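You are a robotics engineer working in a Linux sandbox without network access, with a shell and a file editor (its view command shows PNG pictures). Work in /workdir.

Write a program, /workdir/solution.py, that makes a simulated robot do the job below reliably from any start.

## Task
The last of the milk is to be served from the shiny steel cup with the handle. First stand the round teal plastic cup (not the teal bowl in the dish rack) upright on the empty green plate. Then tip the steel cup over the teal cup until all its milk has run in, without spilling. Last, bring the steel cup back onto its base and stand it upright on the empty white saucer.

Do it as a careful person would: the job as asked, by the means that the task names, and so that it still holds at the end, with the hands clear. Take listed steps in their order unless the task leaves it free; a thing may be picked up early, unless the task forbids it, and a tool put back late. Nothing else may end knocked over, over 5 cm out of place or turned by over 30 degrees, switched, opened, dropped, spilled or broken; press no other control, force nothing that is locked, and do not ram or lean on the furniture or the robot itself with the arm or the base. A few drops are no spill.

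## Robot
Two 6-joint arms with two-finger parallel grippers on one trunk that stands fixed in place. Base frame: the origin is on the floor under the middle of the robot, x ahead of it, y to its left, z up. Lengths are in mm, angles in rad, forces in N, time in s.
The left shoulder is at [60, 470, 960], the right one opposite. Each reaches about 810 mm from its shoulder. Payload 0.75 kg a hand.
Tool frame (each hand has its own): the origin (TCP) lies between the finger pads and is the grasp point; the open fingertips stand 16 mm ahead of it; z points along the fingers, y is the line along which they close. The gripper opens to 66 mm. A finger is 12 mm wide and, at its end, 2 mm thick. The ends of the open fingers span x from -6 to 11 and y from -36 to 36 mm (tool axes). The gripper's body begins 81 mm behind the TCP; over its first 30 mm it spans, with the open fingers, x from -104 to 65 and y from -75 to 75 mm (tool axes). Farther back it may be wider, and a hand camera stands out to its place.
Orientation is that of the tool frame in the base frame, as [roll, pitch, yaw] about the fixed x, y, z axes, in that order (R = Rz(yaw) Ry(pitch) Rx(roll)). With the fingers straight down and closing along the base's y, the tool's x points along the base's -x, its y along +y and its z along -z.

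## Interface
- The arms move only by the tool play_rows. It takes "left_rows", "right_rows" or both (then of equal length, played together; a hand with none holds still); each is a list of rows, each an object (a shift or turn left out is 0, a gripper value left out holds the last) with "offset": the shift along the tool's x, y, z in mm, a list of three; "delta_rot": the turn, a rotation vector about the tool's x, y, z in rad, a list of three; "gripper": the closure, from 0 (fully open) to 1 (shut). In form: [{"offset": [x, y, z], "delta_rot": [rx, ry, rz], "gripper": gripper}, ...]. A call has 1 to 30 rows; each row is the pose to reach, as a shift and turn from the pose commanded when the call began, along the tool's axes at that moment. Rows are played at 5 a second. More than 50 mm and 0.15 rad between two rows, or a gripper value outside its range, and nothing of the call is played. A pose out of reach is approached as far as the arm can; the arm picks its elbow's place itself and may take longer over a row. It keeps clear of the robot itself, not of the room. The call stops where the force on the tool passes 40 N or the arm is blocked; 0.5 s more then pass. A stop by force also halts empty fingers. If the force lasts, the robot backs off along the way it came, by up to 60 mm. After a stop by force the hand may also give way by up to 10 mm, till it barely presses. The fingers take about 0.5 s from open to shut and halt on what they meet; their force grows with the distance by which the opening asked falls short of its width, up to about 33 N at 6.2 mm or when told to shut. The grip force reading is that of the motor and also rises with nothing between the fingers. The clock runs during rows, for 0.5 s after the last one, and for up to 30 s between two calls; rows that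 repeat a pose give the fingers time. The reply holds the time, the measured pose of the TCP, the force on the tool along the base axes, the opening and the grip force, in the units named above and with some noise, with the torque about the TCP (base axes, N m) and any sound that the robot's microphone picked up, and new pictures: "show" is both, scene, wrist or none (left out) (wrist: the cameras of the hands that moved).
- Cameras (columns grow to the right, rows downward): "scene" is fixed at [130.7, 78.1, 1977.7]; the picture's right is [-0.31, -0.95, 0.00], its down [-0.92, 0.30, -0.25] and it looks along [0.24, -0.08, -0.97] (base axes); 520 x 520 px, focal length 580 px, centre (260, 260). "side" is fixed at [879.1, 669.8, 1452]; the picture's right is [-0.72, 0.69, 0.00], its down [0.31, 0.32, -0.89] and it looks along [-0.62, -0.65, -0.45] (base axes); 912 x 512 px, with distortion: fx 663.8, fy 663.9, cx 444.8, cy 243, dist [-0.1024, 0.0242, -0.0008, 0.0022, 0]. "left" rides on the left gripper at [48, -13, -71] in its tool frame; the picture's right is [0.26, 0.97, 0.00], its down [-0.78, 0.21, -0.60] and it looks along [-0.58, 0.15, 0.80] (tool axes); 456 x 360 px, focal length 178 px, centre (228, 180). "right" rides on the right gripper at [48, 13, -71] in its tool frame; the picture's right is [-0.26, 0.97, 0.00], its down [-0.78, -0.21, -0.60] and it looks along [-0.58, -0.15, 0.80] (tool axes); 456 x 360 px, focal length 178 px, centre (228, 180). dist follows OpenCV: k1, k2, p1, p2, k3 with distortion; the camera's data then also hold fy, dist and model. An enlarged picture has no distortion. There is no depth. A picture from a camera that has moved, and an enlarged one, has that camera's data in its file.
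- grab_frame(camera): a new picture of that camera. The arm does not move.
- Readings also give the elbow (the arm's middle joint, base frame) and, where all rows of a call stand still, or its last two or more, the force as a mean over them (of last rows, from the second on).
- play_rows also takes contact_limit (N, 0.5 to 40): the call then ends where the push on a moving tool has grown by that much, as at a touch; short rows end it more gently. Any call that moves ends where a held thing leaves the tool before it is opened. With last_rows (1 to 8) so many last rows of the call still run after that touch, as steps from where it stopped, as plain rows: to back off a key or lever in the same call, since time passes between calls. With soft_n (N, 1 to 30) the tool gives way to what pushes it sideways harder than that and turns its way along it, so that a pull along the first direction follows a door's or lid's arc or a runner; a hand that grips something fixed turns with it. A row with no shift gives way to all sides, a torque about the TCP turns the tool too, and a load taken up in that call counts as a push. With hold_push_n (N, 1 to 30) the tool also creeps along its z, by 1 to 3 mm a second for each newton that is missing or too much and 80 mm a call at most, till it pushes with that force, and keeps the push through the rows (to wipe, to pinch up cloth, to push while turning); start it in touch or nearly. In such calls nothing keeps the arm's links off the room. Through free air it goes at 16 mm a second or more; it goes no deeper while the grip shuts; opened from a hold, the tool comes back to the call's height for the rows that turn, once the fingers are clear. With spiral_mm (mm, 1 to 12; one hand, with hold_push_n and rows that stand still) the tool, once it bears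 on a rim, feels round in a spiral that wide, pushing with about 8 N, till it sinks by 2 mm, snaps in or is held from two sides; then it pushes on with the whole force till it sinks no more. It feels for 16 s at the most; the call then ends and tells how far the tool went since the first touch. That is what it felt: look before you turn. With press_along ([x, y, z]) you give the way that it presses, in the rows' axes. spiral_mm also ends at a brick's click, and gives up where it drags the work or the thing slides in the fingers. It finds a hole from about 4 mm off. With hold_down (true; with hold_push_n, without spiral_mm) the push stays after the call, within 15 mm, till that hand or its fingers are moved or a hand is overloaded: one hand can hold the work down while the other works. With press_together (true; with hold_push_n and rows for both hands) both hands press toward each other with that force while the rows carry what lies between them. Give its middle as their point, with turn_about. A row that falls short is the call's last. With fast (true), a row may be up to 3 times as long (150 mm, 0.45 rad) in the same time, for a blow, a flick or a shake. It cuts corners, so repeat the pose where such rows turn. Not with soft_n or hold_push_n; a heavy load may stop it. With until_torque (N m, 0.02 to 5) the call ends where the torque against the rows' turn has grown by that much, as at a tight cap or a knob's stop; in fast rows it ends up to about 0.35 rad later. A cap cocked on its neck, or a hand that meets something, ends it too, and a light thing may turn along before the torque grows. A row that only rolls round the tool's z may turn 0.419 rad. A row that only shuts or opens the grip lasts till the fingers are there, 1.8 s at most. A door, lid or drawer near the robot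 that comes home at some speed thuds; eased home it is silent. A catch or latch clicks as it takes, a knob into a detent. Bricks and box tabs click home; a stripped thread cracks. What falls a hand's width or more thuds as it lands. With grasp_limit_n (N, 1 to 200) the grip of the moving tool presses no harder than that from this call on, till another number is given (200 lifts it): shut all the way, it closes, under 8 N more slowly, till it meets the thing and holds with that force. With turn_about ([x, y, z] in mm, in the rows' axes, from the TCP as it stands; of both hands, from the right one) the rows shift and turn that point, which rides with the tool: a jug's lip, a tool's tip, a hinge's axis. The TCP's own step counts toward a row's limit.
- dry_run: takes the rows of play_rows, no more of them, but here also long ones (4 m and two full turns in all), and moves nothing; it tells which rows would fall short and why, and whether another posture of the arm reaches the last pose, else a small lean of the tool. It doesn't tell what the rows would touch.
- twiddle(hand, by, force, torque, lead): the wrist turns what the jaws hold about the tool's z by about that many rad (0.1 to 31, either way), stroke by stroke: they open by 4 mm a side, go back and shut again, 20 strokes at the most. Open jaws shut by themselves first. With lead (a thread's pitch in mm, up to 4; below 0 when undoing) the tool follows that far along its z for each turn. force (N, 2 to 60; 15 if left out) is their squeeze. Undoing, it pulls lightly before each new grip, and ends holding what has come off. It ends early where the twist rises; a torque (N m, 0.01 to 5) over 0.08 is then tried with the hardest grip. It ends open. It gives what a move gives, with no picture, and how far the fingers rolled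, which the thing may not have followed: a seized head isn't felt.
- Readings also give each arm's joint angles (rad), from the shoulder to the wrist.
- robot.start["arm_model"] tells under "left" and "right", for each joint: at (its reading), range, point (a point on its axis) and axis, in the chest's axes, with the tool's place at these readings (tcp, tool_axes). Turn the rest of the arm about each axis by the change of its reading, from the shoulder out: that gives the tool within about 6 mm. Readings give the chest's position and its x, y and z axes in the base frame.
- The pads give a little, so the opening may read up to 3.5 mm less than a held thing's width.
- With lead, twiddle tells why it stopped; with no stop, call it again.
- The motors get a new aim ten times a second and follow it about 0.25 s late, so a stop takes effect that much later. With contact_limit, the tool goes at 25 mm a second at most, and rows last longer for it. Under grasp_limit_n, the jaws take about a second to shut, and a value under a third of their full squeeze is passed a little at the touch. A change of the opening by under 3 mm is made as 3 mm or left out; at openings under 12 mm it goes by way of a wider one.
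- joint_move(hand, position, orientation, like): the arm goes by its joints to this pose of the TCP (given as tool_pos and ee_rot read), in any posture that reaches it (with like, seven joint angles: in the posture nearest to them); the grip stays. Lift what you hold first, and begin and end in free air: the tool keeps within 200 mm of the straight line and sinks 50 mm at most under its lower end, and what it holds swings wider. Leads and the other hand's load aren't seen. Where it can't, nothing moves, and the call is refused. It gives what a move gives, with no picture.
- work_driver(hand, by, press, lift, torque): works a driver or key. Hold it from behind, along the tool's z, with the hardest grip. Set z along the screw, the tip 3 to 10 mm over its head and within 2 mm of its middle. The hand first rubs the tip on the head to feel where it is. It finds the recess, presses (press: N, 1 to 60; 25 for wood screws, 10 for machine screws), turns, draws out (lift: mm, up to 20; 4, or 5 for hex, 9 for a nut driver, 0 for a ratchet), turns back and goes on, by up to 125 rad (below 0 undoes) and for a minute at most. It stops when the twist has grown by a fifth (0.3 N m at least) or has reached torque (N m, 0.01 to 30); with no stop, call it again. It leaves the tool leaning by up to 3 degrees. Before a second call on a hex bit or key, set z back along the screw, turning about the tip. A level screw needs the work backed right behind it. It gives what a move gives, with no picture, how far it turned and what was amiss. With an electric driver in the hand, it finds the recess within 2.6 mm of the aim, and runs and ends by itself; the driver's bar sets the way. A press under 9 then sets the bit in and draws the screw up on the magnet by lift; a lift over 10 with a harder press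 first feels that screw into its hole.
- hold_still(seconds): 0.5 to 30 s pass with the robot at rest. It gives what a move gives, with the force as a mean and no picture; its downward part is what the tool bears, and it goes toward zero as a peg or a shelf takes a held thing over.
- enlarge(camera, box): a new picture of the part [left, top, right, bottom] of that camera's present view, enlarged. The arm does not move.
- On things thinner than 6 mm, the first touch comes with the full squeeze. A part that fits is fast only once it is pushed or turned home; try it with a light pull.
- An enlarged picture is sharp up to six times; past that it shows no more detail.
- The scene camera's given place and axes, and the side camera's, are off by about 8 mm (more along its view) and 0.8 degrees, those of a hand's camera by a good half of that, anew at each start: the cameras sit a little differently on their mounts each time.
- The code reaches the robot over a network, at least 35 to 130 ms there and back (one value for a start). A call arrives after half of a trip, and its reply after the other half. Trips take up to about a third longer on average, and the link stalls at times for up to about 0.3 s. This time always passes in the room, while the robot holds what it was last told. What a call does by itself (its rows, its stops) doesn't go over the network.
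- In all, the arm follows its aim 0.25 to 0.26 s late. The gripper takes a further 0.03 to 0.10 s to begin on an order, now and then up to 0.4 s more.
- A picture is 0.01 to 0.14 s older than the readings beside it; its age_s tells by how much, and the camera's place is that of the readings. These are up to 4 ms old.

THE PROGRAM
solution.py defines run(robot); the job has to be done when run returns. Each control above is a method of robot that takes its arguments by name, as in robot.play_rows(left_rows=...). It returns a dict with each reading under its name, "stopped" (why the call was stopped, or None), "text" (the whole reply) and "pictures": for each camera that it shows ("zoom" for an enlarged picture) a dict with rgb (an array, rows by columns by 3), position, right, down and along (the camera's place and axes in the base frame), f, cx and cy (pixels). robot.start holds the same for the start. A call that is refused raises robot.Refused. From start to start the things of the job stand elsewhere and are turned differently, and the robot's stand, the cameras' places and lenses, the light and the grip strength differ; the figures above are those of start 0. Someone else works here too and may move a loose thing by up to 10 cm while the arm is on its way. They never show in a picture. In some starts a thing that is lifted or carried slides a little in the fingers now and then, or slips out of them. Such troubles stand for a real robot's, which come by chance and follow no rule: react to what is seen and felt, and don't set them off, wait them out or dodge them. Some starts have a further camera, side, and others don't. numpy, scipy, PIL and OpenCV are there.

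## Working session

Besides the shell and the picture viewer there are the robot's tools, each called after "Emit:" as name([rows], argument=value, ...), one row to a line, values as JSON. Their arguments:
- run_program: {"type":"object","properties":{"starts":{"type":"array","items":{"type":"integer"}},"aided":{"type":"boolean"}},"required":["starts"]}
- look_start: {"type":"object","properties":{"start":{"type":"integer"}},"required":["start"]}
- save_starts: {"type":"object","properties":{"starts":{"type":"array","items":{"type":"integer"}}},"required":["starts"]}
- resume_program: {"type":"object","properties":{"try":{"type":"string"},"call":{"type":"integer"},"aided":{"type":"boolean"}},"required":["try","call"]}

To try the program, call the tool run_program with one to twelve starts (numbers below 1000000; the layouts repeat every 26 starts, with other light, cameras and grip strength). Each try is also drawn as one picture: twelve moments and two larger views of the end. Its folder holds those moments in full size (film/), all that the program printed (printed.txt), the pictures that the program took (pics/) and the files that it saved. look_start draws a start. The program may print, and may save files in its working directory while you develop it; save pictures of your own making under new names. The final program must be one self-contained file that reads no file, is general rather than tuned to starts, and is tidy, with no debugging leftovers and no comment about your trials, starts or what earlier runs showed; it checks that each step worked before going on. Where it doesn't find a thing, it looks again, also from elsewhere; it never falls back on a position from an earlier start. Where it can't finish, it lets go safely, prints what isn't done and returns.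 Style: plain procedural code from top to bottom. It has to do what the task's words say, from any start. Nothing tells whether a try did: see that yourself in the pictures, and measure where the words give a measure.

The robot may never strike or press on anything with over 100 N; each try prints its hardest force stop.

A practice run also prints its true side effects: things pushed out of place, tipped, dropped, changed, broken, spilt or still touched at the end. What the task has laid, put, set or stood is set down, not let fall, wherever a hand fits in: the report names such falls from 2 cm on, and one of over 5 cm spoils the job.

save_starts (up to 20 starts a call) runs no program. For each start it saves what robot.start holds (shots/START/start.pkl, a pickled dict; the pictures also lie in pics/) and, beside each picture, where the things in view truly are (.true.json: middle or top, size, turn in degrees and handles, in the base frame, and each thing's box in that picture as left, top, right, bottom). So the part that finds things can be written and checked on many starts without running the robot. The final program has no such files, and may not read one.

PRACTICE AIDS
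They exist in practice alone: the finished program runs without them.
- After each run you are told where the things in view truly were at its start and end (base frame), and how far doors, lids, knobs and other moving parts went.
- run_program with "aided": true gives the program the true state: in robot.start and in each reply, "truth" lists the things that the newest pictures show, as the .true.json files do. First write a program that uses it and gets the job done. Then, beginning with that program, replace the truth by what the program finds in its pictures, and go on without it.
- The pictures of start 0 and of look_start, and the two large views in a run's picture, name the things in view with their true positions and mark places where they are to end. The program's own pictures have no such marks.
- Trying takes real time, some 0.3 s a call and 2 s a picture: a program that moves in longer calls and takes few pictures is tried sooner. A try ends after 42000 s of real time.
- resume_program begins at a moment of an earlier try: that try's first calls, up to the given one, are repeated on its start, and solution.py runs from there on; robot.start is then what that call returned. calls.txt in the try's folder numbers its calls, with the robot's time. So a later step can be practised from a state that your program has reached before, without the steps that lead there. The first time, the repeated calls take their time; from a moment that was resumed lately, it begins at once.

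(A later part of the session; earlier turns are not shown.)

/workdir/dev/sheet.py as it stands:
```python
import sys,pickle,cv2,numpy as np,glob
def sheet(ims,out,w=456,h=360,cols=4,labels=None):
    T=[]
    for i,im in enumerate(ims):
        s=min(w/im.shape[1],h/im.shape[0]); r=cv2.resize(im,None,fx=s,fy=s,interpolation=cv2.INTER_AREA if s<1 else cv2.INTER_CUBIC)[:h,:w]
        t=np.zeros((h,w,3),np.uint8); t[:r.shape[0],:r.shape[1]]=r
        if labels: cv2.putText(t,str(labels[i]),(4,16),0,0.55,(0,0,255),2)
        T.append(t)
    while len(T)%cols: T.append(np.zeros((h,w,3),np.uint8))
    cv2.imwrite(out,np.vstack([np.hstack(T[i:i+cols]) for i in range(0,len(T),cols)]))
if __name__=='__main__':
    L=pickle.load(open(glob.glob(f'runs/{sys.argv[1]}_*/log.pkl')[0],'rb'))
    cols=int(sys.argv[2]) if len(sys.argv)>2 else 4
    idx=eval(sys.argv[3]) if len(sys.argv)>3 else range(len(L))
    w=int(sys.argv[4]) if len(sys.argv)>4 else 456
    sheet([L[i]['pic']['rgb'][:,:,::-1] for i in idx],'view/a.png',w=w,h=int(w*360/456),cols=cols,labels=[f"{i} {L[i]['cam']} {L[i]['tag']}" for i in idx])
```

```bash
cd /workdir; cat dev/p3.py
```

```text
# ---------------------------------------------------------------- grasps and plans

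def rim_grip(kind, around, slant, flip):
    """One finger inside the wall and one outside; slant leans the hand along the wall for a longer reach."""
    (low_r, low_z), (top_r, top_z) = SHAPES[kind]["outline"][-2:]
    out, along = compass(around), compass(around + np.pi / 2)
    down = unit((low_r - top_r) * out + (low_z - top_z) * UP)
    depth, a = 22 - 7 * abs(slant), abs(slant)
    back = 5.5 * np.cos(a) + (depth + 5.5 * np.sin(a)) * np.tan(a + 0.29)
    front = 5.5 * np.cos(a) + max(depth * np.tan(0.29 - a), 0)
    radius = (top_r + np.sqrt(max(top_r ** 2 - (back + front) ** 2 / 4, 0))) / 2 - 1
    tip = top_z * UP + radius * out + depth * down + np.sign(slant) * (back - front) / 2 * along
    grasp = frame(tip, np.cos(slant) * down + np.sin(slant) * along, flip * np.cross(down, along))
    return {"kind": kind, "grasp": grasp @ shift([-2.5, 0, -16]), "way": (depth + 22) * down, "opening": 30.0,
            "side": 0, "cost": 0.8 * slant ** 2}


def handle_grip(side, swing=-0.1):
    """One finger through the handle, the other outside its upright bar. Side 1 has the pot to the hand's right."""
    fingers = np.cos(0.54) * compass(side * (swing - np.pi / 2)) - np.sin(0.54) * UP
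    grasp = frame(np.array([72.4, 0, 52.3]), fingers, np.cross(HANDLE[1] - HANDLE[2], fingers))
    return {"kind": "pot", "grasp": grasp @ shift([-1.8, 0, -1.0]), "way": 40 * fingers, "opening": 22.0,
            "side": side, "cost": 4 * (swing + 0.1) ** 2}


def rim_grips(kind):
    slants = np.radians([0, 15, -15, 30, -30, 40, -40, 50, -50, 58, -58])
    grips = [rim_grip(kind, around, slant, flip)
             for around in np.radians(np.arange(0, 360, 15)) for slant in slants for flip in (1, -1)]
    return [grip for grip in grips if grip["grasp"][2, 0] < 0.3]


def handle_grips():
    return [handle_grip(side, swing) for side in (1, -1) for swing in (-0.36, -0.23, -0.1, 0.03, 0.16)]


def approach(grip, thing):
    """The tool's poses on its way in: for a close look, at the ready and in the grasp."""
    ready = thing @ shift(-grip["way"]) @ grip["grasp"]
    return [raised(ready @ shift(-15 * UP), 25), ready, thing @ grip["grasp"]]


def own(grip):
    return ("pot", "handle") if grip["kind"] == "pot" else ("cup",)


def taking_cost(hand, grip, thing):
    tools = approach(grip, thing)
    if inverse(hand, tools[-1])[3] * grip["side"] < -0.8:
        return np.inf
    return grip["cost"] + cost(hand, tools, own(grip) if grip["side"] else (grip["kind"],), grip["opening"])


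def ways_to_take(grips):
    """(cost, hand, grip) for those of the grips that an arm can take now, the cheapest first."""
    options = [(taking_cost(hand, grip, world[grip["kind"]]), hand, grip) for hand in SIDE for grip in grips]
    return sorted((o for o in options if o[0] < np.inf), key=lambda o: o[0])


def overload(hand, grip, things):
    """By how much the shoulder's burden passes its strength, at the worst of these poses of the held thing."""
    if grip["kind"] == "cup":
        return -np.inf
    return max(burden(hand, T @ grip["grasp"], T) for T in things) - state["strength"]


def holding_cost(hand, grip, things):
    """The cost of holding the thing up in these poses. By the handle, the forearm has to stay rolled to one side."""
    tools, spare = [T @ grip["grasp"] for T in things], -overload(hand, grip, things)
    joints = np.array([inverse(hand, tool) for tool in tools])
    if spare < 0 or np.min(joints[:, 3] * grip["side"]) < 0:
        return np.inf
    stretch = max(1 - joints[:, 2].min(), 0) / (0.4 if grip["kind"] == "cup" else 0.15)
    return cost(hand, tools, own(grip), grip["opening"]) + max(1 - spare / 25, 0) ** 2 + stretch ** 2


def sliding_cost(hand, grip, start, goal):
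    way = between(start, goal, 25, 0.3)
    if min(body_room("pot", T) for T in way) < min(8, body_room("pot", start) - 1):
        return np.inf
    tools = [T @ grip["grasp"] for T in [start] + way] + [approach(grip, goal)[1]]
    return cost(hand, tools, own(grip), grip["opening"])


def lifting_place(hand, grip, pot):
    """The cost and the pose to which a far pot is first drawn along the counter, so that the shoulder can lift it."""
    for far in range(0, 200, 15):
        options = []
        for way in SLIDES:
            place = pot[:3, 3] + far * compass(way)
            goal = upright(place, yaw(pot) + bearing(place - SHOULDER[hand]) - bearing(pot[:3, 3] - SHOULDER[hand]))
            spare = -overload(hand, grip, [goal])
            if spare > 6:
                options.append((far / 70 + sliding_cost(hand, grip, pot, goal) - min(spare, 20) / 200, goal))
        if cheapest(options)[1] is not None:
            return cheapest(options)
    return np.inf, None


def best_stand(hand, grip, dish):
    """The cost and the pose of the thing when it is stood in a dish, turned as suits the arm."""
    thing, place, options = world[grip["kind"]], world[dish][:3, 3] + WELL * UP, []
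    straight = yaw(thing) - bearing(thing[:3, 3] - SHOULDER[hand]) + bearing(place - SHOULDER[hand])
    for swing in np.radians(np.arange(-180, 180, 12) if grip["side"] else np.arange(-84, 85, 12)):
        T = upright(place, straight + swing)
        options.append((holding_cost(hand, grip, [T, raised(T, 45)]) + (0.02 if grip["side"] else 0.2) * swing ** 2, T))
    return cheapest(options)


def tipped(grasp, cup, heading, tilt, gap):
    """The pot's pose with its lip a little past the cup's middle and its lowest point that gap above the cup's rim."""
    T = turn(-np.radians(tilt) * Y)
    T = turn((heading - bearing((T @ grasp)[:3, 2])) * UP) @ T
    place = cup + LIP_AHEAD * np.cross(UP, T[:3, 1]) - at(T, LIP)
    place[2] = cup[2] + SHAPES["cup"]["outline"][-1][1] + gap - at(T, skin("pot", 24))[:, 2].min()
    return shift(place) @ T


def pour_poses(grip, cup, heading):
    return [tipped(grip["grasp"], cup, heading, tilt, gap) for tilt, gap, _ in POUR[:3] + POUR[4:]]


def best_pour(hand, grip):
    """The cost of pouring, and the heading of the hand for it."""
    cup = world["cup"][:3, 3]
    headings = bearing(cup - SHOULDER[hand]) + grip["side"] * np.radians(np.arange(16, 95, 8))
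    return cheapest((holding_cost(hand, grip, pour_poses(grip, cup, heading)), heading) for heading in headings)


def serving_cost(hand, grip):
    """The cost of what is left to do once the pot is held by its handle. The other hand can take over after pouring."""
    stand = best_stand(hand, grip, "saucer")[0]
    return stand if state["poured"] else best_pour(hand, grip)[0] + min(stand, 6)


def serving_costs():
    return {(hand, side): serving_cost(hand, handle_grip(side)) for hand in SIDE for side in (1, -1)}


def free_places(kind, ways, distances):
    """Poses near where the thing stood in which it would touch nothing, each with a cost for how much they differ."""
    thing = world[kind]
    here = np.r_[thing[:2, 3], COUNTER]
    for place in [here] + [here + far * compass(way) for way in ways for far in distances]:
        for swing in np.radians(np.arange(-168, 170, 12)):
            goal = upright(place, yaw(thing) + swing)
            if place[0] > 330 and body_room(kind, goal) > min(14, body_room(kind, thing) - 1):
                yield 0.15 * swing ** 2 + apart(goal, thing) / 250, goal


def with_outlook(places):
    """Adds to each of the pot's places the cost of going on from there."""
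    later = serving_costs()
    for change, goal in places:
        prices = []
        for (hand, side), rest in later.items():
            grip = handle_grip(side)
            taking = taking_cost(hand, grip, goal) + max(overload(hand, grip, [goal]) + 10, 0) / 30
            half_way = 8 - 3 * np.cos(yaw(goal) - bearing(goal[:3, 3] - SHOULDER[hand]) - 2.25 * side)
            prices.append(min(rest, 30) + min(taking, half_way))
        yield change + min(prices), goal


def turning_plan():
    """The cheapest way to turn the pot on the counter till its handle is at hand: cost, and hand, grip and goal."""
    takes = ways_to_take(rim_grips("pot") + handle_grips())[:80]
    goals = list(with_outlook(free_places("pot", SLIDES, (45, 90, 135))))
    plans = [(first + rest, hand, grip, goal) for first, hand, grip in takes for rest, goal in goals]
    best = (np.inf, None)
    for bound, hand, grip, goal in sorted(plans, key=lambda plan: plan[0]):
        if bound >= best[0]:
            break
        if slack(inverse(hand, goal @ grip["grasp"])).min() > 0:
            best = cheapest([best, (bound + sliding_cost(hand, grip, world["pot"], goal), (hand, grip, goal))])
    return best


# ---------------------------------------------------------------- taking, carrying and putting down

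def closer_look(hand, kind, thing, reach, turned, tilt):
    seen = sight(hand, kind, thing, reach, turned, tilt)
    if seen is None and not turned:
        seen = sight(hand, kind, thing, reach, True, tilt)
    if seen is None:
        state["missed"].append(kind)
        raise Trouble(f"the {NAMES[kind]} is not where it was")
    if apart(seen, thing) > 50 or kind == "pot" and np.cos(yaw(seen) - yaw(thing)) < np.cos(0.35):
        note(kind, seen)
        raise Trouble(f"the {NAMES[kind]} does not stand as it did")
    return seen


def take(hand, grip):
    """Goes in by three looks, each nearer than the last, and closes the fingers."""
    kind, origin = grip["kind"], world[grip["kind"]]
    overlook([hand], middle(kind, origin), 250)
    seen = closer_look(hand, kind, origin, 45, False, 0.06)
    seen = upright(seen[:3, 3], yaw(seen))
    skew = turn((yaw(origin) - yaw(seen)) * UP if kind == "cup" else 0 * UP)
    travel(hand, approach(grip, seen @ skew)[0])
    seen = closer_look(hand, kind, seen, 22, True, 0.06)
    open_to(hand, grip["opening"])
    state["retreat"] = (hand, -0.3 * seen[:3, :3] @ skew[:3, :3] @ grip["way"])
    for _ in range(4):
        line(hand, approach(grip, seen @ skew)[1], 10)
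        settle(hand, approach(grip, seen @ skew)[1], 3.5)
        before, seen = seen, closer_look(hand, kind, seen, 12, True, 0.045)
        if np.linalg.norm(middle(kind, seen) - middle(kind, before)) < 2.5:
            break
    thing = seen @ skew
    tool = thing @ grip["grasp"]
    state["retreat"] = (hand, -thing[:3, :3] @ grip["way"])
    line(hand, shift(0.3 * state["retreat"][1]) @ tool, 7)
    line(hand, tool, 4)
    settle(hand, tool, 3.5)
    open_to(hand, 0, grasp_limit_n=14 if kind == "cup" else 200)
    tool = tool_pose(hand)
    thing = turn_about(tool[:3, 3], -lean(thing)) @ thing
    state["held"] = dict(grip, hand=hand, grasp=inv(thing) @ tool, level=thing[2, 3] - origin[2, 3], aloft=False)
    state["retreat"] = None
    check_hold()


def holding():
    held = state["held"]
    return opening_of(held["hand"]) > (4.5 if held["side"] else 0.8)


def check_hold():
    if not holding():
        raise Trouble(f"the {NAMES[state['held']['kind']]} is not in the fingers")


def held_pose():
    held = state["held"]
    return tool_pose(held["hand"]) @ inv(held["grasp"])


def headroom(thing):
    """How far the held thing and its arm would stay from all else, with the thing in this pose."""
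    held = state["held"]
    thing = raised(thing, -held["level"])
    return min(body_room(held["kind"], thing), clearance(held["hand"], thing @ held["grasp"], own(held)))


def slide(goal):
    """Moves the held pot along the counter, which goes on bearing its weight."""
    held = state["held"]
    way = between(held_pose(), raised(goal, held["level"]), 4, 0.04)
    trace(held["hand"], [T @ held["grasp"] for T in way])
    note("pot", held_pose())
    check_hold()


def carry(goal):
    """Takes what is held to a pose, as low over the counter as the things on it allow."""
    held, start = state["held"], held_pose()
    hand, grasp, level = held["hand"], held["grasp"], held["level"]
    options = []
    for height in LIFT + np.array([0, 15, 35, 60, 90]):
        first, last = (raised(T, max(COUNTER + level + height - T[2, 3], 0)) for T in (start, goal))
        first = upright(first[:3, 3], yaw(first))
        for early in (0.5, 0.8, 0.2):
            midway = upright((first[:3, 3] + last[:3, 3]) / 2, yaw(first)) @ turn(early * rotation(inv(first) @ last))
            way = [first] + between(first, midway, 14, 0.07) + between(midway, last, 14, 0.07)
            joints = np.array([inverse(hand, T @ grasp) for T in way])
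            if slack(joints).min() > -0.08 and np.abs(np.diff(joints, axis=0)).max() < 0.6:
                tight = max(22 - min(headroom(T) for T in way[::2]), 0)
                strain = max(overload(hand, held, way[1:] or way), 0) / 3
                options.append((height / 100 + tight + strain + abs(early - 0.5), way))
    way = cheapest(options, 20)[1]
    if way is None:
        raise Trouble(f"there is no clear way for the {NAMES[held['kind']]}")
    held["aloft"] = True
    line(hand, way[0] @ grasp, 6)
    settle(hand, way[0] @ grasp, 5)
    check_hold()
    trace(hand, [T @ grasp for T in way[1:] + between(way[-1], goal, 8, 0.05)])
    settle(hand, goal @ grasp, 4)
    check_hold()


def back_off():
    """Draws the hand back the way it came, lifts it by the shoulder, and opens it."""
    (hand, way), state["retreat"] = state["retreat"], None
    start = tool_pose(hand)
    out = [inverse(hand, tool) for tool in between(start, shift(1.15 * way) @ start, 7, 0.1)]
    follow(hand, out + [out[-1] - [0, lift, 0, 0, 0, 0] for lift in (0.02, 0.045, 0.07, 0.09)])
    open_to(hand, 66)


def let_go():
    held = state["held"]
    state["retreat"], state["held"] = (held["hand"], -held_pose()[:3, :3] @ held["way"]), None
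    open_to(held["hand"], held["opening"] + 2)
    back_off()


def put_down(spot):
    """Lowers what is held till the arm no longer sinks, so that it stands before the fingers open."""
    held = state["held"]
    hand, bottom = held["hand"], spot[2, 3] - (2 if held["kind"] == "cup" else 18)
    line(hand, raised(spot, max(held_pose()[2, 3] - spot[2, 3] - 11, -2)) @ held["grasp"], 4)
    short = 0.0
    for _ in range(24):
        before = held_pose()[2, 3]
        if short > 5.5 or before < bottom:
            break
        line(hand, shift(-3 * UP) @ tool_pose(hand), 3)
        short = max(short + 2.3 - (before - held_pose()[2, 3]), 0)
    note(held["kind"], held_pose())
    let_go()


def put_back():
    """Stands what is held on the counter, near where it was taken from, so that the job can go on from there."""
    held = state["held"]
    hand, kind, thing = held["hand"], held["kind"], held_pose()
    if not held["aloft"]:
        put_down(upright(thing[:3, 3], yaw(thing)))
        return
    places = free_places(kind, np.radians(np.arange(90, 271, 30)), (45, 90, 140, 220))
    options = [(price + holding_cost(hand, held, [goal, raised(goal, LIFT)]), goal)
               for price, goal in (with_outlook(places) if kind == "pot" else places)]
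    best = (np.inf, world[kind])
    for price, goal in sorted(options, key=lambda o: o[0]):
        if price < best[0]:
            way = [raised(T, LIFT) @ held["grasp"] for T in between(raised(thing, -held["level"]), goal, 100, 0.6)]
            best = min(best, (price + cost(hand, way, own(held), held["opening"]), goal), key=lambda o: o[0])
    spot = raised(best[1], held["level"])
    carry(raised(spot, LIFT))
    put_down(spot)


# ---------------------------------------------------------------- one hand's camera guides the other hand

def post_watch(things, point, away=np.zeros(3)):
    """Brings the free hand's camera to where it will see the held thing in these poses; if it can, not along away."""
    held = state["held"]
    eye, options = OTHER[held["hand"]], []
    points, radii = map(np.concatenate, zip(*(balls(held["hand"], T @ held["grasp"]) for T in things)))
    for heading in bearing(point - SHOULDER[eye]) + np.radians(np.arange(-75, 76, 15)):
        for pitch, distance in ((0.7, 280), (0.9, 280), (1.1, 280), (0.7, 340), (0.9, 340), (0.6, 420), (0.8, 420)):
            tool = looking(eye, heading, pitch, point, distance)
            mine, my_radii = balls(eye, tool, 66.0)
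            if np.min(np.linalg.norm(mine[:, None] - points, axis=2) - my_radii[:, None] - radii) < 50:
                continue
            ray = unit(at(tool, state["lens"][eye]["position"]) - point)
            aside = np.linalg.norm(np.cross(points - point, ray), axis=1) - radii
            hidden = np.sum(np.maximum(1 - aside[(points - point) @ ray > 30] / 70, 0) ** 2) / len(things)
            price = hidden + distance / 200 + abs(pitch - 0.85) + max(compass(heading) @ away, 0)
            options.append((price + cost(eye, [tool], opening=66.0), tool))
    tool = cheapest(options)[1]
    if tool is None:
        raise Trouble("the free hand finds no place to watch from")
    travel(eye, tool)
    state["watch"] = None


def guide(base, place):
    """Sees how the held thing lies to its base, which the holding arm takes to be at place.

    Corrects the grasp for how the thing has turned in the fingers, and returns the corrected place.
    """
    held, thing, known = state["held"], held_pose(), state["watch"]
    eye, kind = OTHER[held["hand"]], held["kind"]
    guess = raised(thing, -held["level"]) if known is None else standing(known) @ shift(-place) @ thing
    seen = sight(eye, kind, guess, 45 if known is None else 20, kind == "pot", 0.12)
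    if seen is None:
        raise Trouble(f"the {NAMES[kind]} is not seen in the hand")
    if known is None:
        known = state["watch"] = sight(eye, base, world[base], 55, behind=(kind, seen))
    elif not still_there(eye, base, known, (kind, seen)):
        known = None
    if known is None:
        moved = search_round(eye, base, world[base][:2, 3], 140)
        if moved is not None:
            note(base, moved)
        raise Trouble(f"the {NAMES[base]} is not where it was")
    relative, tool = inv(standing(known)) @ seen, tool_pose(held["hand"])
    if kind == "cup":
        relative = relative @ turn((yaw(thing) - yaw(relative)) * UP)
    thing = turn_about(tool[:3, 3], rotation(relative @ inv(thing))) @ thing
    held["grasp"] = inv(thing) @ tool
    place = thing[:3, 3] - relative[:3, 3]
    # A picture tells least about the distance along its view, so that is weighed against the height the arm reads.
    ray = unit(middle(kind, seen) - lens(eye)["position"])
    miss = place[2] - world[base][2, 3] - held["level"]
    if abs(miss) > 32:
        raise Trouble(f"the {NAMES[kind]} is not seen where the hand holds it")
    return place - ray * miss * ray[2] / (ray[2] ** 2 + 0.8)


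def stand_on(dish):
    """Stands what is held in the middle of a dish, and checks that it stays there."""
    held = state["held"]
    hand, kind = held["hand"], held["kind"]
    park(OTHER[hand])
    spot = best_stand(hand, held, dish)[1]
    if spot is None:
        raise Trouble(f"the {hand} arm does not reach the {NAMES[dish]}")
    place = world[dish][:3, 3] + held["level"] * UP
    carry(upright(place + 52 * UP, yaw(spot)))
    post_watch([spot, raised(spot, 40)], spot[:3, 3] + 40 * UP)
    within = 8 if kind == "cup" else 3.5
    for _ in range(5):
        place = guide(dish, place)
        spot = upright(place + WELL * UP, yaw(spot))
        if steps(held_pose(), raised(spot, 15), within + 2, 0.06) == 1 and apart(held_pose(), spot) < within:
            break
        across = raised(spot, max(held_pose()[2, 3] - spot[2, 3] - 12, 15))
        way = between(held_pose(), across, 6, 0.04) + between(across, raised(spot, 15), 6, 1)
        trace(hand, [T @ held["grasp"] for T in way])
        settle(hand, raised(spot, 15) @ held["grasp"])
    put_down(spot)
    guess = standing(state["watch"]) @ upright(WELL * UP, yaw(spot))
    seen = sight(OTHER[hand], kind, guess, 25, kind == "pot")
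    if seen is None or seen[:3, 2] @ guess[:3, 2] < np.cos(0.2):
        raise Trouble(f"the {NAMES[kind]} is not seen upright on the {NAMES[dish]}")


# ---------------------------------------------------------------- the job

def tip(cup, heading, start, end, rows):
    """Goes evenly from one (tilt, gap) over the cup to another."""
    held = state["held"]
    stages = np.linspace(start, end, rows + 1)[1:]
    trace(held["hand"], [tipped(held["grasp"], cup, heading, *stage) @ held["grasp"] for stage in stages])
    check_hold()


def pour():
    """Tips the pot low over the cup, briskly enough for a steady stream, till well past where it is empty."""
    held = state["held"]
    hand, heading = held["hand"], best_pour(held["hand"], held)[1]
    if heading is None:
        raise Trouble(f"the {hand} arm does not reach the teal cup")
    poses = pour_poses(held, world["cup"][:3, 3], heading)
    cup = world["cup"][:3, 3] + held["level"] * UP
    carry(raised(poses[0], held["level"]))
    post_watch(poses, world["cup"][:3, 3] + 80 * UP, np.cross(UP, poses[2][:3, 1]))
    cup = guide("cup", cup)
    try:
        for start, end in zip(POUR, POUR[1:]):
            tip(cup, heading, start[:2], end[:2], end[2])
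            cup = guide("cup", cup)
            if not 70 < end[0] < 115:
                settle(hand, tipped(held["grasp"], cup, heading, *end[:2]) @ held["grasp"], 3)
        state["reading"] = state["robot"].hold_still(seconds=4)
        emptied = tilt_of(held_pose()) > 115
    finally:
        if holding():
            tilt = tilt_of(held_pose())
            tip(cup, heading, (tilt, 12), (tilt, 30), 4)
            tip(cup, heading, (tilt, 30), POUR[0][:2], int(tilt / 4) + 1)
    if not emptied:
        raise Trouble("the steel cup was not tipped far enough")
    state["poured"] = True


def cup_to_plate():
    takes = ways_to_take(rim_grips("cup"))[:40]
    choice = cheapest((price + best_stand(hand, grip, "plate")[0], (hand, grip)) for price, hand, grip in takes)[1]
    if choice is None:
        raise Trouble("neither arm reaches both the teal cup and the green plate")
    take(*choice)
    stand_on("plate")


def serve():
    """Takes the pot by its handle, pours if that is still to do and stands it on the saucer; or first turns it."""
    price, choice = cheapest((first + lifting_place(hand, grip, world["pot"])[0] + serving_cost(hand, grip), (hand, grip))
                             for first, hand, grip in ways_to_take(handle_grips()))
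    if price > min(serving_costs().values()) + 1.5:
        turning_price, turning = turning_plan()
        if turning_price + 1.5 + state["turns"] < price:
            hand, grip, goal = turning
            take(hand, grip)
            state["turns"] += 1
            slide(goal)
            put_back()
            return
    if choice is None:
        raise Trouble("neither arm can take the steel cup and do the rest with it")
    take(*choice)
    held = state["held"]
    pot = raised(held_pose(), -held["level"])
    nearer = lifting_place(held["hand"], held, pot)[1]
    if nearer is None:
        raise Trouble("the steel cup stands too far away to be lifted")
    if apart(nearer, pot) > 5:
        slide(nearer)
    if not state["poured"]:
        pour()
    stand_on("saucer")


def clear_hands():
    """Puts back what is still held and takes both hands away from the things."""
    if state["held"]:
        hand = state["held"]["hand"]
        open_to(hand, 0)
        if holding():
            park(OTHER[hand])
            put_back()
        else:
            let_go()
    if state["retreat"]:
        back_off()
    for hand in SIDE:
        park(hand)


def undone():
    checks = [(stands_on("cup", "plate"), "the teal cup does not stand on the green plate"),
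              (state["poured"], "the milk is not poured"),
              (stands_on("pot", "saucer"), "the steel cup does not stand on the saucer")]
    return [words for done, words in checks if not done]


def give_up(robot):
    """Lets go as safely as can be: where it is held, if the thing can't be put back."""
    for attempt in range(4):
        try:
            if attempt > 1 and state["held"]:
                thing = held_pose()
                put_down(upright(np.r_[thing[:2, 3], COUNTER + state["held"]["level"]], yaw(thing)))
            clear_hands()
            return
        except (Trouble, robot.Refused) as trouble:
            print("The hands are not yet clear, because", trouble)


def run(robot):
    world.clear()
    state.update(robot=robot, reading=robot.start, held=None, retreat=None, watch=None, poured=False, turns=0)
    state.update(missed=[], strength=STRENGTH, drift={hand: np.zeros(6) for hand in SIDE})
    state["lens"] = {hand: moved_camera(robot.start["pictures"][hand], inv(tool_pose(hand))) for hand in SIDE}
    state["lens"]["scene"] = robot.start["pictures"]["scene"]
    uncalibrated = list(SIDE)
    for _ in range(14):
        try:
            while uncalibrated:
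                calibrate(uncalibrated.pop())
            clear_hands()
            for kind in ("plate", "saucer", "cup", "pot"):
                find(kind)
            if not stands_on("cup", "plate"):
                cup_to_plate()
            elif undone():
                serve()
            elif milk_in_cup():
                print("Done: the milk is in the teal cup on the green plate, and the steel cup stands on the saucer.")
                return
            else:
                print("Not done: the steel cup has been emptied, but no milk is to be seen in the teal cup.")
                return
        except (Trouble, robot.Refused) as trouble:
            print("Trying again, because", trouble)
    give_up(robot)
    print("Not done:", "; ".join(undone()) or "the last look at the result is missing")
```

```bash
cd /workdir; cat dev/wrap.py; cat dev/mk.sh; cat dev/show.py; grep -v "^\[.*\]      " runs/028_start8/out.txt | cut -c1-220 | head -120
```

```text
# ======================= dev wrapper =======================
import builtins, pickle, sys, time, traceback
_OUT = open('out.txt', 'w', buffering=1); _LOG = []; _T = {'truth': None, 'clock': 0, 'calls': 0, 'pics': 0}
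_TN = {'cup': 'plastic cup', 'plate': 'bread plate', 'saucer': 'saucer', 'pot': 'milk pot'}
np.set_printoptions(precision=1, suppress=True, linewidth=200)
def _p(*a): builtins.print(f"[{_T['clock']:6.1f} c{_T['calls']}]", *a, file=_OUT)
def print(*a): _p('PRINT', *a); builtins.print(*a)
def _true(kind):
    for t in _T['truth'] or []:
        if t['name'] == _TN[kind]: return t
def _ts(kind):
    t = _true(kind)
    if not t: return ''
    c = np.array(t['centre']); a = np.radians(t['yaw'] + (180 if kind == 'pot' else 0))
    if kind == 'pot' and t['tilt'] < 20: c = c - 18 * compass(a)
    return f"true {c[:2]} foot {t['foot_top_z'][0]} yaw {(np.degrees(a) + 180) % 360 - 180:.0f} tilt {t['tilt']}"
def _ps(T): return 'None' if T is None else f"{T[:3, 3]} yaw {np.degrees(yaw(T)):.0f} lean {np.degrees(lean(T))[:2]}"
class _Robot:
    def __init__(s, r): s.r = r; s.start = r.start; s.Refused = r.Refused
    def __getattr__(s, name):
        def call(**k):
            _T['calls'] += 1
            r = getattr(s.r, name)(**k)
            _T['clock'] = r.get('clock', _T['clock'])
            if r.get('truth') is not None and r.get('pictures'):
                tr = r['truth']; _T['truth'] = tr['things'] if isinstance(tr, dict) else tr
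            if name in ('play_rows', 'hold_still'):
                h = 'left' if 'left_rows' in k else 'right'
                extra = [l for l in r['text'].split('\n') if any(w in l.lower() for w in ('sound', 'heard', 'short', 'stopp', 'slip', 'left the'))]
                if r['stopped'] or extra: _p('   !!', r['stopped'], extra)
                if _VERBOSE and name == 'play_rows':
                    _p('    ', h, len(k[h + '_rows']), np.array(r[h + '_tool_pos']), 'F', np.array(r[h + '_ft_force']), 'o', r[h + '_opening'], 'q', np.degrees(np.array(r[h + '_joint angles']))[[0, 1, 3, 4, 5, 6]])
            return r
        return call
_fit = fit
def fit(kind, guess, picture, *a):
    t = time.process_time(); score, T = _fit(kind, guess, picture, *a)
    stack = [f.name for f in traceback.extract_stack()[-7:-1] if not f.name.startswith('_') and f.name not in ('sight', 'call', 'run')]
    pic = {k: v for k, v in picture.items() if isinstance(k, str)}; pic['mask'] = pic['mask'].astype(np.uint8)
    _LOG.append(dict(pic=pic, cam=_T['cam'], kind=kind, guess=guess, args=a, T=T, score=score, tag=stack[-1], truth=_T['truth'], clock=_T['clock'], read={k: v for k, v in state['reading'].items() if k not in ('pictures', 'text', 'arm_model', 'truth')}))
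    _p(f"  #{len(_LOG) - 1} {stack[-1]} {_T['cam']} {kind} {score:.2f} {_ps(T)} moved {T[:3, 3] - guess[:3, 3]} {_ts(kind)}")
    return score, T
_snap = snap
def snap(camera, *a):
    _T['cam'] = camera; _T['pics'] += 1
    return _snap(camera, *a)
def _trace(name, show=lambda *a: '', after=lambda r, *a: None):
    f = globals()[name]
    def _g(*a, **k):
        try: _p(name, show(*a))
        except Exception as e: _p(name, 'LOGERR', repr(e))
        r = f(*a, **k)
        try: s = after(r, *a)
        except Exception as e: s = 'LOGERR ' + repr(e)
        if s: _p('  ->', s)
        return r
    globals()[name] = _g
def _peek(tag):
    if not _PEEK: return
    cam = 'side' if 'side' in _T['cams'] else 'scene'
    p = _T['cams'][cam]; p = dict(p, f=p.get('f', p.get('fx')))
    c = held_pose()[:3, 3] + 30 * held_pose()[:3, 2] if state['held'] else tool_pose(_T['hand'])[:3, 3]
    uv = project(p, c); r = 130 * pixels_per_mm(p, c); H, W = p['rgb'].shape[:2]
    box = [int(np.clip(uv[0] - r, 0, W - 30)), int(np.clip(uv[1] - r, 0, H - 30)), int(np.clip(uv[0] + r, 30, W)), int(np.clip(uv[1] + r, 30, H))]
    pic = state['robot'].enlarge(camera=cam, box=box)['pictures']['zoom']
    _LOG.append(dict(pic=pic, cam=cam, kind=None, tag=tag, truth=_T['truth'], clock=_T['clock']))
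    _p(f"  #{len(_LOG) - 1} peek {tag}", _ts(state['held']['kind']) if state['held'] else '', '| held', _ps(held_pose()) if state['held'] else '')
def _own(h):
    if not _PEEK: return
    pic = state['robot'].enlarge(camera=h, box=[114, 70, 342, 250])['pictures']['zoom']
    _LOG.append(dict(pic=pic, cam=h, kind=None, tag='own %.1f' % opening_of(h), truth=_T['truth'], clock=_T['clock']))
_trace('calibrate', lambda h: h, lambda r, h: str(state['lens'][h]['position']))
_trace('take', lambda h, g: (_T.update(hand=h), f"{h} {g['kind']} side={g.get('side')} q={np.degrees(inverse(h, world[g['kind']] @ g['grasp']))}")[1],
       lambda r, h, g: (_peek('taken'), _own(h), f"opening {opening_of(h)} level {state['held']['level']:.1f} grasp off {(inv(g['grasp']) @ state['held']['grasp'])[:3, 3]}")[2])
_trace('carry', _ps, lambda r, g: (_peek('carried'), f"{_ps(held_pose())} opening {opening_of(state['held']['hand'])}")[1])
_trace('slide', _ps, lambda r, g: (_peek('slid'), f"{_ps(held_pose())} opening {opening_of(state['held']['hand'])}")[1])
_trace('put_down', _ps, lambda r, s: _peek('put'))
_trace('let_go', lambda: (_peek('letgo'), _ps(held_pose()))[1])
_trace('guide', lambda *a: '', lambda r, *a: f"place {r} held {_ps(held_pose())}")
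_trace('post_watch', lambda *a: '', lambda r, *a: (lambda h: f"{h} {tool_pose(h)[:3, 3]} q={np.degrees(inverse(h, tool_pose(h)))}")(OTHER[state['held']['hand']]))
_trace('tip', lambda c, h, a, b, n: f'to {b}')
for _n in ('pour', 'clear_hands', 'overlook'): _trace(_n)
_trace('stand_on', lambda d: d)
def _dump():
    for e in _LOG:
        p = e['pic'] = dict(e['pic'])
        p['rgb'] = cv2.imencode('.jpg', p['rgb'], [cv2.IMWRITE_JPEG_QUALITY, 96, cv2.IMWRITE_JPEG_SAMPLING_FACTOR, cv2.IMWRITE_JPEG_SAMPLING_FACTOR_444])[1]
        if 'mask' in p: p['mask'] = cv2.imencode('.png', p['mask'].astype(np.uint8))[1]
    pickle.dump(_LOG, open('log.pkl', 'wb'))
_run = run
def run(robot):
    _T['cams'] = robot.start['pictures']
    try: _run(_Robot(robot))
    except Exception: _p(traceback.format_exc()); builtins.print('CRASH', traceback.format_exc()[-400:])
    finally:
        _p('end; pictures', _T['pics']); _dump()
#!/bin/bash
# usage: mk.sh PEEK VERBOSE
cd /workdir
cat dev/p1.py dev/p2.py dev/p3.py > dev/prog.py
( cat dev/prog.py; echo; echo "_PEEK=${1:-0}; _VERBOSE=${2:-0}"; cat dev/wrap.py ) > solution.py
python3 -c "import ast;ast.parse(open('solution.py').read())"
import sys,glob
from off import *
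from sheet import sheet
L=load(sys.argv[1])
idx=eval(sys.argv[2]) if len(sys.argv)>2 else range(len(L))
cols=int(sys.argv[3]) if len(sys.argv)>3 else 5
w=int(sys.argv[4]) if len(sys.argv)>4 else 330
plain=len(sys.argv)>5
ims=[];lab=[]
for i in idx:
    if i>=len(L): break
    e=L[i]
    if e['kind'] and not plain: ims.append(overlay(e['pic'],e['kind'],e['T'],guess=e['guess'])); lab.append(f"{i} {e['tag']} {e['cam'][0]} {e['kind']} {e['score']:.2f}")
    else: ims.append(e['pic']['rgb'][:,:,::-1]); lab.append(f"{i} {e['tag']}")
sheet(ims,'view/a.png',w=w,h=int(w*360/456),cols=cols,labels=lab)
[   0.0 c0] calibrate right
[   7.7 c4]   -> [ 40.6  13.8 -63.6]
[   7.7 c4] calibrate left
[  11.8 c8]   -> [ 41.6 -10.4 -66.9]
[  11.8 c8] clear_hands 
[  11.8 c10]   #0 search scene plate 0.97 [ 353.5 -282.9  879.2] yaw 0 lean [-0.1  0.4] moved [  2.2  -1.  -20.8] true [ 364. -290.] foot 900.0 yaw 15 tilt 0
[  11.8 c12]   #1 search scene saucer 0.92 [393.3 102.9 884.2] yaw 0 lean [-0.2  0.6] moved [  3.5   5.5 -15.8] true [406.  96.] foot 900.0 yaw -107 tilt 0
[  11.8 c14]   #2 search scene cup 0.93 [ 662.6 -311.2  902.8] yaw 58 lean [-1.3  0.6] moved [-0.4 -2.9  2.8] true [ 682. -318.] foot 900.0 yaw 34 tilt 0
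[  11.8 c16]   #3 search scene pot 0.00 [732.   21.6 891.8] yaw 0 lean [ 0.2 -0.7] moved [ 1.4  0.7 -8.2] true [ 613.4 -131.6] foot 900.0 yaw 36 tilt 0
[  11.8 c17]   #4 search scene pot 0.46 [ 605.2 -122.3  877. ] yaw -41 lean [-0.3  0.6] moved [  5.2   2.8 -23. ] true [ 613.4 -131.6] foot 900.0 yaw 36 tilt 0
[  11.8 c17] take right cup side=0 q=[ 15.2  36.8  58.5   7.5  67.6 -61.2]
[  11.8 c17] overlook 
[  22.3 c19]   #5 closer_look right cup 0.76 [ 682.9 -316.2  897.3] yaw 117 lean [ 1.3 -0.6] moved [21.2 -4.9 -2.7] true [ 682. -318.] foot 900.0 yaw 34 tilt 0
[  25.2 c21]   #6 closer_look right cup 0.83 [ 684.3 -315.4  897.2] yaw 117 lean [ 1.6 -1.5] moved [ 1.4  0.8 -0.1] true [ 682. -318.] foot 900.0 yaw 34 tilt 0
[  29.2 c25]   #7 closer_look right cup 0.82 [ 683.8 -316.2  898. ] yaw 117 lean [ 1.3 -1. ] moved [-0.5 -0.9  0.8] true [ 682. -318.] foot 900.0 yaw 34 tilt 0
[  35.3 c29]   #8 peek taken true [ 680. -317.] foot 900.0 yaw 34 tilt 0 | held [ 683.  -317.3  897.7] yaw 58 lean [ 0. -0.]
[  35.3 c30]   -> opening 3.1 level -2.3 grasp off [-0.5 -0.1  1.2]
[  35.3 c30] stand_on plate
[  35.3 c30] carry [ 350.  -284.3  949.7] yaw 76 lean [0. 0.]
[  44.1 c34]   #10 peek carried true [ 346. -284.] foot 947.0 yaw 53 tilt 3 | held [ 348.4 -284.4  949.6] yaw 76 lean [0.  0.3]
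[  44.1 c34]   -> [ 348.4 -284.4  949.6] yaw 76 lean [0.  0.3] opening 3.1
[  44.1 c34] post_watch 
[  49.2 c35]   -> left [ 349.8 -116.1 1063.7] q=[-54.3  41.   39.7 -36.1  65.1  50. ]
[  49.2 c35] guide 
[  49.2 c36]   #11 guide left cup 0.79 [ 342.5 -278.4  962.5] yaw 25 lean [0.  6.7] moved [-6.6  5.6  9.9] true [ 347. -283.] foot 948.0 yaw 53 tilt 3
[  49.2 c37]   #12 guide left plate 0.96 [ 356.7 -288.4  907.3] yaw 0 lean [-1.3  5.7] moved [ 6.7 -4.1  7.3] true [ 364. -290.] foot 900.0 yaw 15 tilt 0
[  49.2 c37]   -> place [ 368.1 -291.1  896. ] held [ 348.5 -283.   949.6] yaw 76 lean [1.3 1. ]
[  52.9 c38] guide 
[  52.9 c39]   #13 guide left cup 0.81 [ 360.9 -285.8  936.6] yaw 91 lean [2.7 9.1] moved [2.  2.  2.8] true [ 366. -291.] foot 923.0 yaw 53 tilt 1
[  52.9 c40]   #14 still_there left plate 0.97 [ 356.6 -289.2  907.2] yaw 0 lean [-1.2  5.7] moved [-0.1 -0.8 -0.1] true [ 364. -290.] foot 900.0 yaw 15 tilt 0
[  52.9 c40]   -> place [ 363.2 -286.6  891.4] held [ 364.6 -287.7  919.6] yaw 76 lean [4.  3.4]
[  54.9 c41] guide 
[  54.9 c42]   #15 guide left cup 0.91 [ 357.7 -281.2  931.5] yaw 76 lean [-3.7  2.5] moved [-1.3  7.1  0.6] true [ 362. -288.] foot 915.0 yaw 53 tilt 4
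[  54.9 c43]   #16 still_there left plate 0.97 [ 356.5 -289.2  907.4] yaw 0 lean [-1.2  5.7] moved [-0.1 -0.8  0.1] true [ 364. -290.] foot 900.0 yaw 15 tilt 0
[  54.9 c43]   -> place [ 367.1 -294.   894.5] held [ 365.7 -288.9  918. ] yaw 76 lean [-2.4 -3.2]
[  56.7 c44] guide 
[  56.7 c45]   #17 guide left cup 0.81 [ 359.  -285.8  933.9] yaw 72 lean [-1.7  6.2] moved [-0.3  1.9  1.1] true [ 365. -294.] foot 920.0 yaw 53 tilt 1
[  56.7 c46]   #18 still_there left plate 0.97 [ 356.5 -289.2  907.3] yaw 0 lean [-1.2  5.7] moved [-0.2 -0.8  0.1] true [ 364. -290.] foot 900.0 yaw 15 tilt 0
[  56.7 c46]   -> place [ 367.1 -294.4  893.9] held [ 366.8 -294.2  919.8] yaw 76 lean [-0.4  0.5]
[  56.7 c46] put_down [ 367.1 -294.4  903.9] yaw 76 lean [0. 0.]
[  61.6 c52]   #19 peek letgo true [ 367. -293.] foot 907.0 yaw 52 tilt 4 | held [ 370.2 -291.1  905.4] yaw 76 lean [ 0.9 -1. ]
[  61.6 c52] let_go [ 370.2 -291.1  905.4] yaw 76 lean [ 0.9 -1. ]
[  67.2 c56]   #20 peek put  | held 
[  67.2 c57]   #21 stand_on left cup 0.86 [ 363.4 -293.9  917.3] yaw 22 lean [-2.3  4.8] moved [ 5.7 -5.7  0.1] true [ 369. -293.] foot 909.0 yaw 52 tilt 0
[  67.2 c57] clear_hands 
[  77.5 c60]   #22 find scene plate 0.99 [ 353.9 -282.5  875.8] yaw 0 lean [ 0.3 -0.1] moved [  3.9   1.8 -24.2] true [ 364. -290.] foot 900.0 yaw 15 tilt 0
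[  77.5 c61]   #23 find scene saucer 0.91 [393.5 103.3 883.2] yaw 0 lean [-0.1  0.5] moved [  3.7   8.1 -16.8] true [406.  96.] foot 900.0 yaw -107 tilt 0
[  77.5 c62]   #24 find scene cup 0.96 [ 355.1 -287.3  909.4] yaw 77 lean [-0.2 -0.2] moved [-15.1   3.8  -0.6] true [ 369. -293.] foot 909.0 yaw 52 tilt 0
[  77.5 c63]   #25 find scene pot 0.00 [ 606.  -122.   874.5] yaw -41 lean [-0.4  0.6] moved [ 10.5   5.6 -25.5] true [ 613.4 -131.6] foot 900.0 yaw 36 tilt 0
[  77.5 c65]   #26 search scene pot 0.00 [725.   11.9 914.6] yaw -0 lean [-1.2  0.9] moved [-5.6 -9.  14.6] true [ 613.4 -131.6] foot 900.0 yaw 36 tilt 0
[  77.5 c66]   #27 search scene pot 0.43 [ 602.8 -123.7  885.8] yaw 99 lean [ 0.4 -0.3] moved [  2.8   1.4 -14.2] true [ 613.4 -131.6] foot 900.0 yaw 36 tilt 0
[  77.5 c66] take right pot side=0 q=[ 35.9  35.1  62.7 -25.9  46.7  18.1]
[  77.5 c66] overlook 
[  85.6 c68]   #28 closer_look right pot 0.65 [ 617.3 -131.5  894.6] yaw 39 lean [-0.9 -0.4] moved [21.1 -4.2 -5.4] true [ 613.4 -131.6] foot 900.0 yaw 36 tilt 0
[  85.6 c68] PRINT Trying again, because the steel cup does not stand as it did
[  85.6 c68] clear_hands 
[  90.7 c70]   #29 find scene plate 0.99 [ 354.  -282.5  875.7] yaw 0 lean [ 0.3 -0. ] moved [  4.    1.6 -24.3] true [ 364. -290.] foot 900.0 yaw 15 tilt 0
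[  90.7 c71]   #30 find scene saucer 0.91 [393.4 102.9 884. ] yaw -0 lean [-0.3  0.5] moved [  3.5   7.6 -16. ] true [406.  96.] foot 900.0 yaw -107 tilt 0
[  90.7 c72]   #31 find scene cup 0.96 [ 355.1 -287.3  908.6] yaw 77 lean [-0.2 -0.1] moved [-0.6 -0.1 -1.4] true [ 369. -293.] foot 909.0 yaw 52 tilt 0
[  90.7 c73]   #32 find scene pot 0.46 [ 606.1 -121.9  874.2] yaw 99 lean [-0.5  0.6] moved [-11.2   9.6 -25.8] true [ 613.4 -131.6] foot 900.0 yaw 36 tilt 0
[  90.7 c73] take right pot side=0 q=[ 36.   35.   62.9 -26.3  46.8  18.8]
[  90.7 c73] overlook 
[  98.0 c75]   #33 closer_look right pot 0.67 [ 616.2 -131.3  894. ] yaw 39 lean [-0.9  0. ] moved [20.7 -3.5 -6. ] true [ 613.4 -131.6] foot 900.0 yaw 36 tilt 0
[  98.0 c75] PRINT Trying again, because the steel cup does not stand as it did
[  98.0 c75] clear_hands 
[ 103.8 c77]   #34 find scene plate 0.99 [ 354.  -282.5  875.7] yaw 0 lean [ 0.3 -0. ] moved [  4.    1.6 -24.3] true [ 364. -290.] foot 900.0 yaw 15 tilt 0
[ 103.8 c78]   #35 find scene saucer 0.91 [393.5 103.4 883.2] yaw -0 lean [-0.1  0.5] moved [  3.7   8.1 -16.8] true [406.  96.] foot 900.0 yaw -107 tilt 0
[ 103.8 c79]   #36 find scene cup 0.97 [ 356.4 -288.7  909. ] yaw 27 lean [-0.5 -0.1] moved [ 0.8 -1.6 -1. ] true [ 369. -293.] foot 909.0 yaw 52 tilt 0
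[ 103.8 c80]   #37 find scene pot 0.45 [ 604.7 -122.3  878.5] yaw 99 lean [0.2 0.5] moved [-11.5   8.9 -21.5] true [ 613.4 -131.6] foot 900.0 yaw 36 tilt 0
[ 103.8 c80] take right pot side=0 q=[ 36.   35.   62.8 -26.1  46.7  18.4]
[ 103.8 c80] overlook 
[ 111.3 c82]   #38 closer_look right pot 0.69 [ 616.5 -130.4  893. ] yaw 39 lean [-1.   1.1] moved [21. -3. -7.] true [ 613.4 -131.6] foot 900.0 yaw 36 tilt 0
[ 111.3 c82] PRINT Trying again, because the steel cup does not stand as it did
[ 111.3 c82] clear_hands 
[ 117.0 c84]   #39 find scene plate 0.99 [ 354.  -282.5  875.7] yaw 0 lean [ 0.3 -0. ] moved [  4.    1.6 -24.3] true [ 364. -290.] foot 900.0 yaw 15 tilt 0
[ 117.0 c85]   #40 find scene saucer 0.91 [393.4 103.  883.9] yaw -0 lean [-0.3  0.5] moved [  3.6   7.7 -16.1] true [406.  96.] foot 900.0 yaw -107 tilt 0
[ 117.0 c86]   #41 find scene cup 0.97 [ 354.3 -287.9  911.3] yaw 76 lean [-0.8  0.5] moved [-2.7  0.5  1.3] true [ 369. -293.] foot 909.0 yaw 52 tilt 0
[ 117.0 c87]   #42 find scene pot 0.45 [ 606.2 -121.3  872.6] yaw 99 lean [-0.3  1. ] moved [-10.2   9.1 -27.4] true [ 613.4 -131.6] foot 900.0 yaw 36 tilt 0
[ 117.0 c87] take right pot side=0 q=[ 36.1  35.   62.9 -26.5  46.9  19.1]
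[ 117.0 c87] overlook 
[ 124.3 c89]   #43 closer_look right pot 0.68 [ 616.3 -131.2  893.5] yaw 39 lean [-1.1  1. ] moved [21.3 -3.7 -6.5] true [ 613.4 -131.6] foot 900.0 yaw 36 tilt 0
[ 124.3 c89] PRINT Trying again, because the steel cup does not stand as it did
[ 124.3 c89] clear_hands 
[ 130.2 c91]   #44 find scene plate 0.99 [ 354.  -282.5  875.8] yaw 0 lean [ 0.3 -0. ] moved [  3.9   1.6 -24.2] true [ 364. -290.] foot 900.0 yaw 15 tilt 0
[ 130.2 c92]   #45 find scene saucer 0.91 [393.4 102.9 884.1] yaw -0 lean [-0.4  0.4] moved [  3.5   7.7 -15.9] true [406.  96.] foot 900.0 yaw -107 tilt 0
[ 130.2 c93]   #46 find scene cup 0.97 [ 355.9 -289.   910. ] yaw 29 lean [-0.7  0.5] moved [ 0.7 -1.4  0. ] true [ 369. -293.] foot 909.0 yaw 52 tilt 0
[ 130.2 c94]   #47 find scene pot 0.00 [ 606.5 -121.8  872.9] yaw 39 lean [-0.5  0.7] moved [ -9.8   9.4 -27.1] true [ 613.4 -131.6] foot 900.0 yaw 36 tilt 0
[ 130.2 c96]   #48 search scene pot 0.40 [719.4   8.9 927.8] yaw 32 lean [-0.3 -0.4] moved [-11.1 -12.   27.8] true [ 613.4 -131.6] foot 900.0 yaw 36 tilt 0
[ 130.2 c97]   #49 search scene pot 0.00 [ 605.1 -122.4  877.5] yaw 1 lean [-0.   0.4] moved [  5.1   2.7 -22.5] true [ 613.4 -131.6] foot 900.0 yaw 36 tilt 0
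[ 130.2 c98]   #50 search scene pot 0.31 [810.3 -94.9 916.4] yaw -35 lean [-0.7  0.5] moved [ 1.6  6.1 16.4] true [ 613.4 -131.6] foot 900.0 yaw 36 tilt 0
[ 130.2 c99]   #51 search scene pot 0.00 [566.4 422.8 914.3] yaw -0 lean [-0.2  0.9] moved [ 5.3 17.9 14.3] true [ 613.4 -131.6] foot 900.0 yaw 36 tilt 0
[ 130.2 c99] overlook 
[ 138.6 c102]   #52 search right pot 0.70 [ 617.3 -133.4  893.9] yaw 39 lean [-1.  -0.8] moved [-13.6  -8.5  15.9] true [ 613.4 -131.6] foot 900.0 yaw 36 tilt 0
[ 143.5 c103] take right pot side=0 q=[ 40.9  45.   49.6 -48.8  63.1  54.4]
[ 143.5 c103] overlook 
[ 148.5 c105]   #53 closer_look right pot 0.62 [ 622.1 -130.8  890.3] yaw 40 lean [-1.  -1.3] moved [ 4.8  2.6 -9.7] true [ 613.4 -131.6] foot 900.0 yaw 36 tilt 0
[ 151.8 c107]   #54 closer_look right pot 0.00 [ 624.8 -139.2  893.2] yaw 40 lean [-0.6 -0.7] moved [ 2.7 -8.5  2.9] true [ 613.4 -131.6] foot 900.0 yaw 36 tilt 0
[ 151.8 c107] PRINT Trying again, because the steel cup is not where it was
[ 151.8 c107] clear_hands 
[ 157.9 c109]   #55 find scene plate 0.99 [ 354.  -282.5  875.7] yaw 0 lean [ 0.3 -0. ] moved [  4.    1.6 -24.3] true [ 364. -290.] foot 900.0 yaw 15 tilt 0
[ 157.9 c110]   #56 find scene saucer 0.91 [393.4 103.  883.9] yaw -0 lean [-0.3  0.4] moved [  3.5   7.8 -16.1] true [406.  96.] foot 900.0 yaw -107 tilt 0
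[ 157.9 c111]   #57 find scene cup 0.97 [ 354.9 -286.6  908.7] yaw 80 lean [0.7 0.1] moved [-1.7  2.1 -1.3] true [ 369. -293.] foot 909.0 yaw 52 tilt 0
[ 157.9 c112]   #58 find scene pot 0.45 [ 605.9 -122.   874.8] yaw 99 lean [-0.4  0.6] moved [-11.4  11.4 -25.2] true [ 613.4 -131.6] foot 900.0 yaw 36 tilt 0
[ 157.9 c112] take right pot side=0 q=[ 36.   35.   62.9 -26.3  46.8  18.7]
[ 157.9 c112] overlook 
[ 166.2 c114]   #59 closer_look right pot 0.64 [ 616.2 -130.   893.5] yaw 39 lean [-1.1  1. ] moved [20.8 -2.3 -6.5] true [ 613.4 -131.6] foot 900.0 yaw 36 tilt 0
[ 166.2 c114] PRINT Trying again, because the steel cup does not stand as it did
[ 166.2 c114] clear_hands 
[ 172.6 c116]   #60 find scene plate 0.99 [ 354.  -282.5  875.8] yaw 0 lean [ 0.3 -0.1] moved [  3.9   1.6 -24.2] true [ 364. -290.] foot 900.0 yaw 15 tilt 0
[ 172.6 c117]   #61 find scene saucer 0.91 [393.5 103.4 883.1] yaw -0 lean [-0.1  0.5] moved [  3.6   8.1 -16.9] true [406.  96.] foot 900.0 yaw -107 tilt 0
[ 172.6 c118]   #62 find scene cup 0.97 [ 357.6 -288.4  904.9] yaw 31 lean [-0.2 -0.5] moved [ 2.2 -2.  -5.1] true [ 369. -293.] foot 909.0 yaw 52 tilt 0
[ 172.6 c119]   #63 find scene pot 0.00 [ 605.3 -122.4  876.6] yaw 39 lean [-0.6  0.7] moved [-10.9   7.7 -23.4] true [ 613.4 -131.6] foot 900.0 yaw 36 tilt 0
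[ 172.6 c121]   #64 search scene pot 0.39 [724.4  11.4 917.5] yaw 33 lean [-0.  -0.9] moved [-6.1 -9.5 17.5] true [ 613.4 -131.6] foot 900.0 yaw 36 tilt 0
[ 172.6 c122]   #65 search scene pot 0.00 [ 605.  -122.4  877.7] yaw 0 lean [-0.2  0.6] moved [  5.    2.7 -22.3] true [ 613.4 -131.6] foot 900.0 yaw 36 tilt 0
[ 172.6 c123]   #66 search scene pot 0.31 [811.6 -94.4 914.2] yaw -34 lean [-0.4  0.1] moved [ 3.   6.5 14.2] true [ 613.4 -131.6] foot 900.0 yaw 36 tilt 0
[ 172.6 c124]   #67 search scene pot 0.00 [565.7 435.7 890.2] yaw 0 lean [-0.2 -2.2] moved [ 4.5 30.7 -9.8] true [ 613.4 -131.6] foot 900.0 yaw 36 tilt 0
[ 172.6 c124] overlook 
[ 181.6 c127]   #68 search right pot 0.71 [ 616.9 -133.2  893.7] yaw 39 lean [-1.  -0.6] moved [-14.   -9.4  15.7] true [ 613.4 -131.6] foot 900.0 yaw 36 tilt 0
[ 186.8 c128] take right pot side=0 q=[ 40.9  44.9  49.7 -48.8  63.1  54.5]
[ 186.8 c128] overlook 
```

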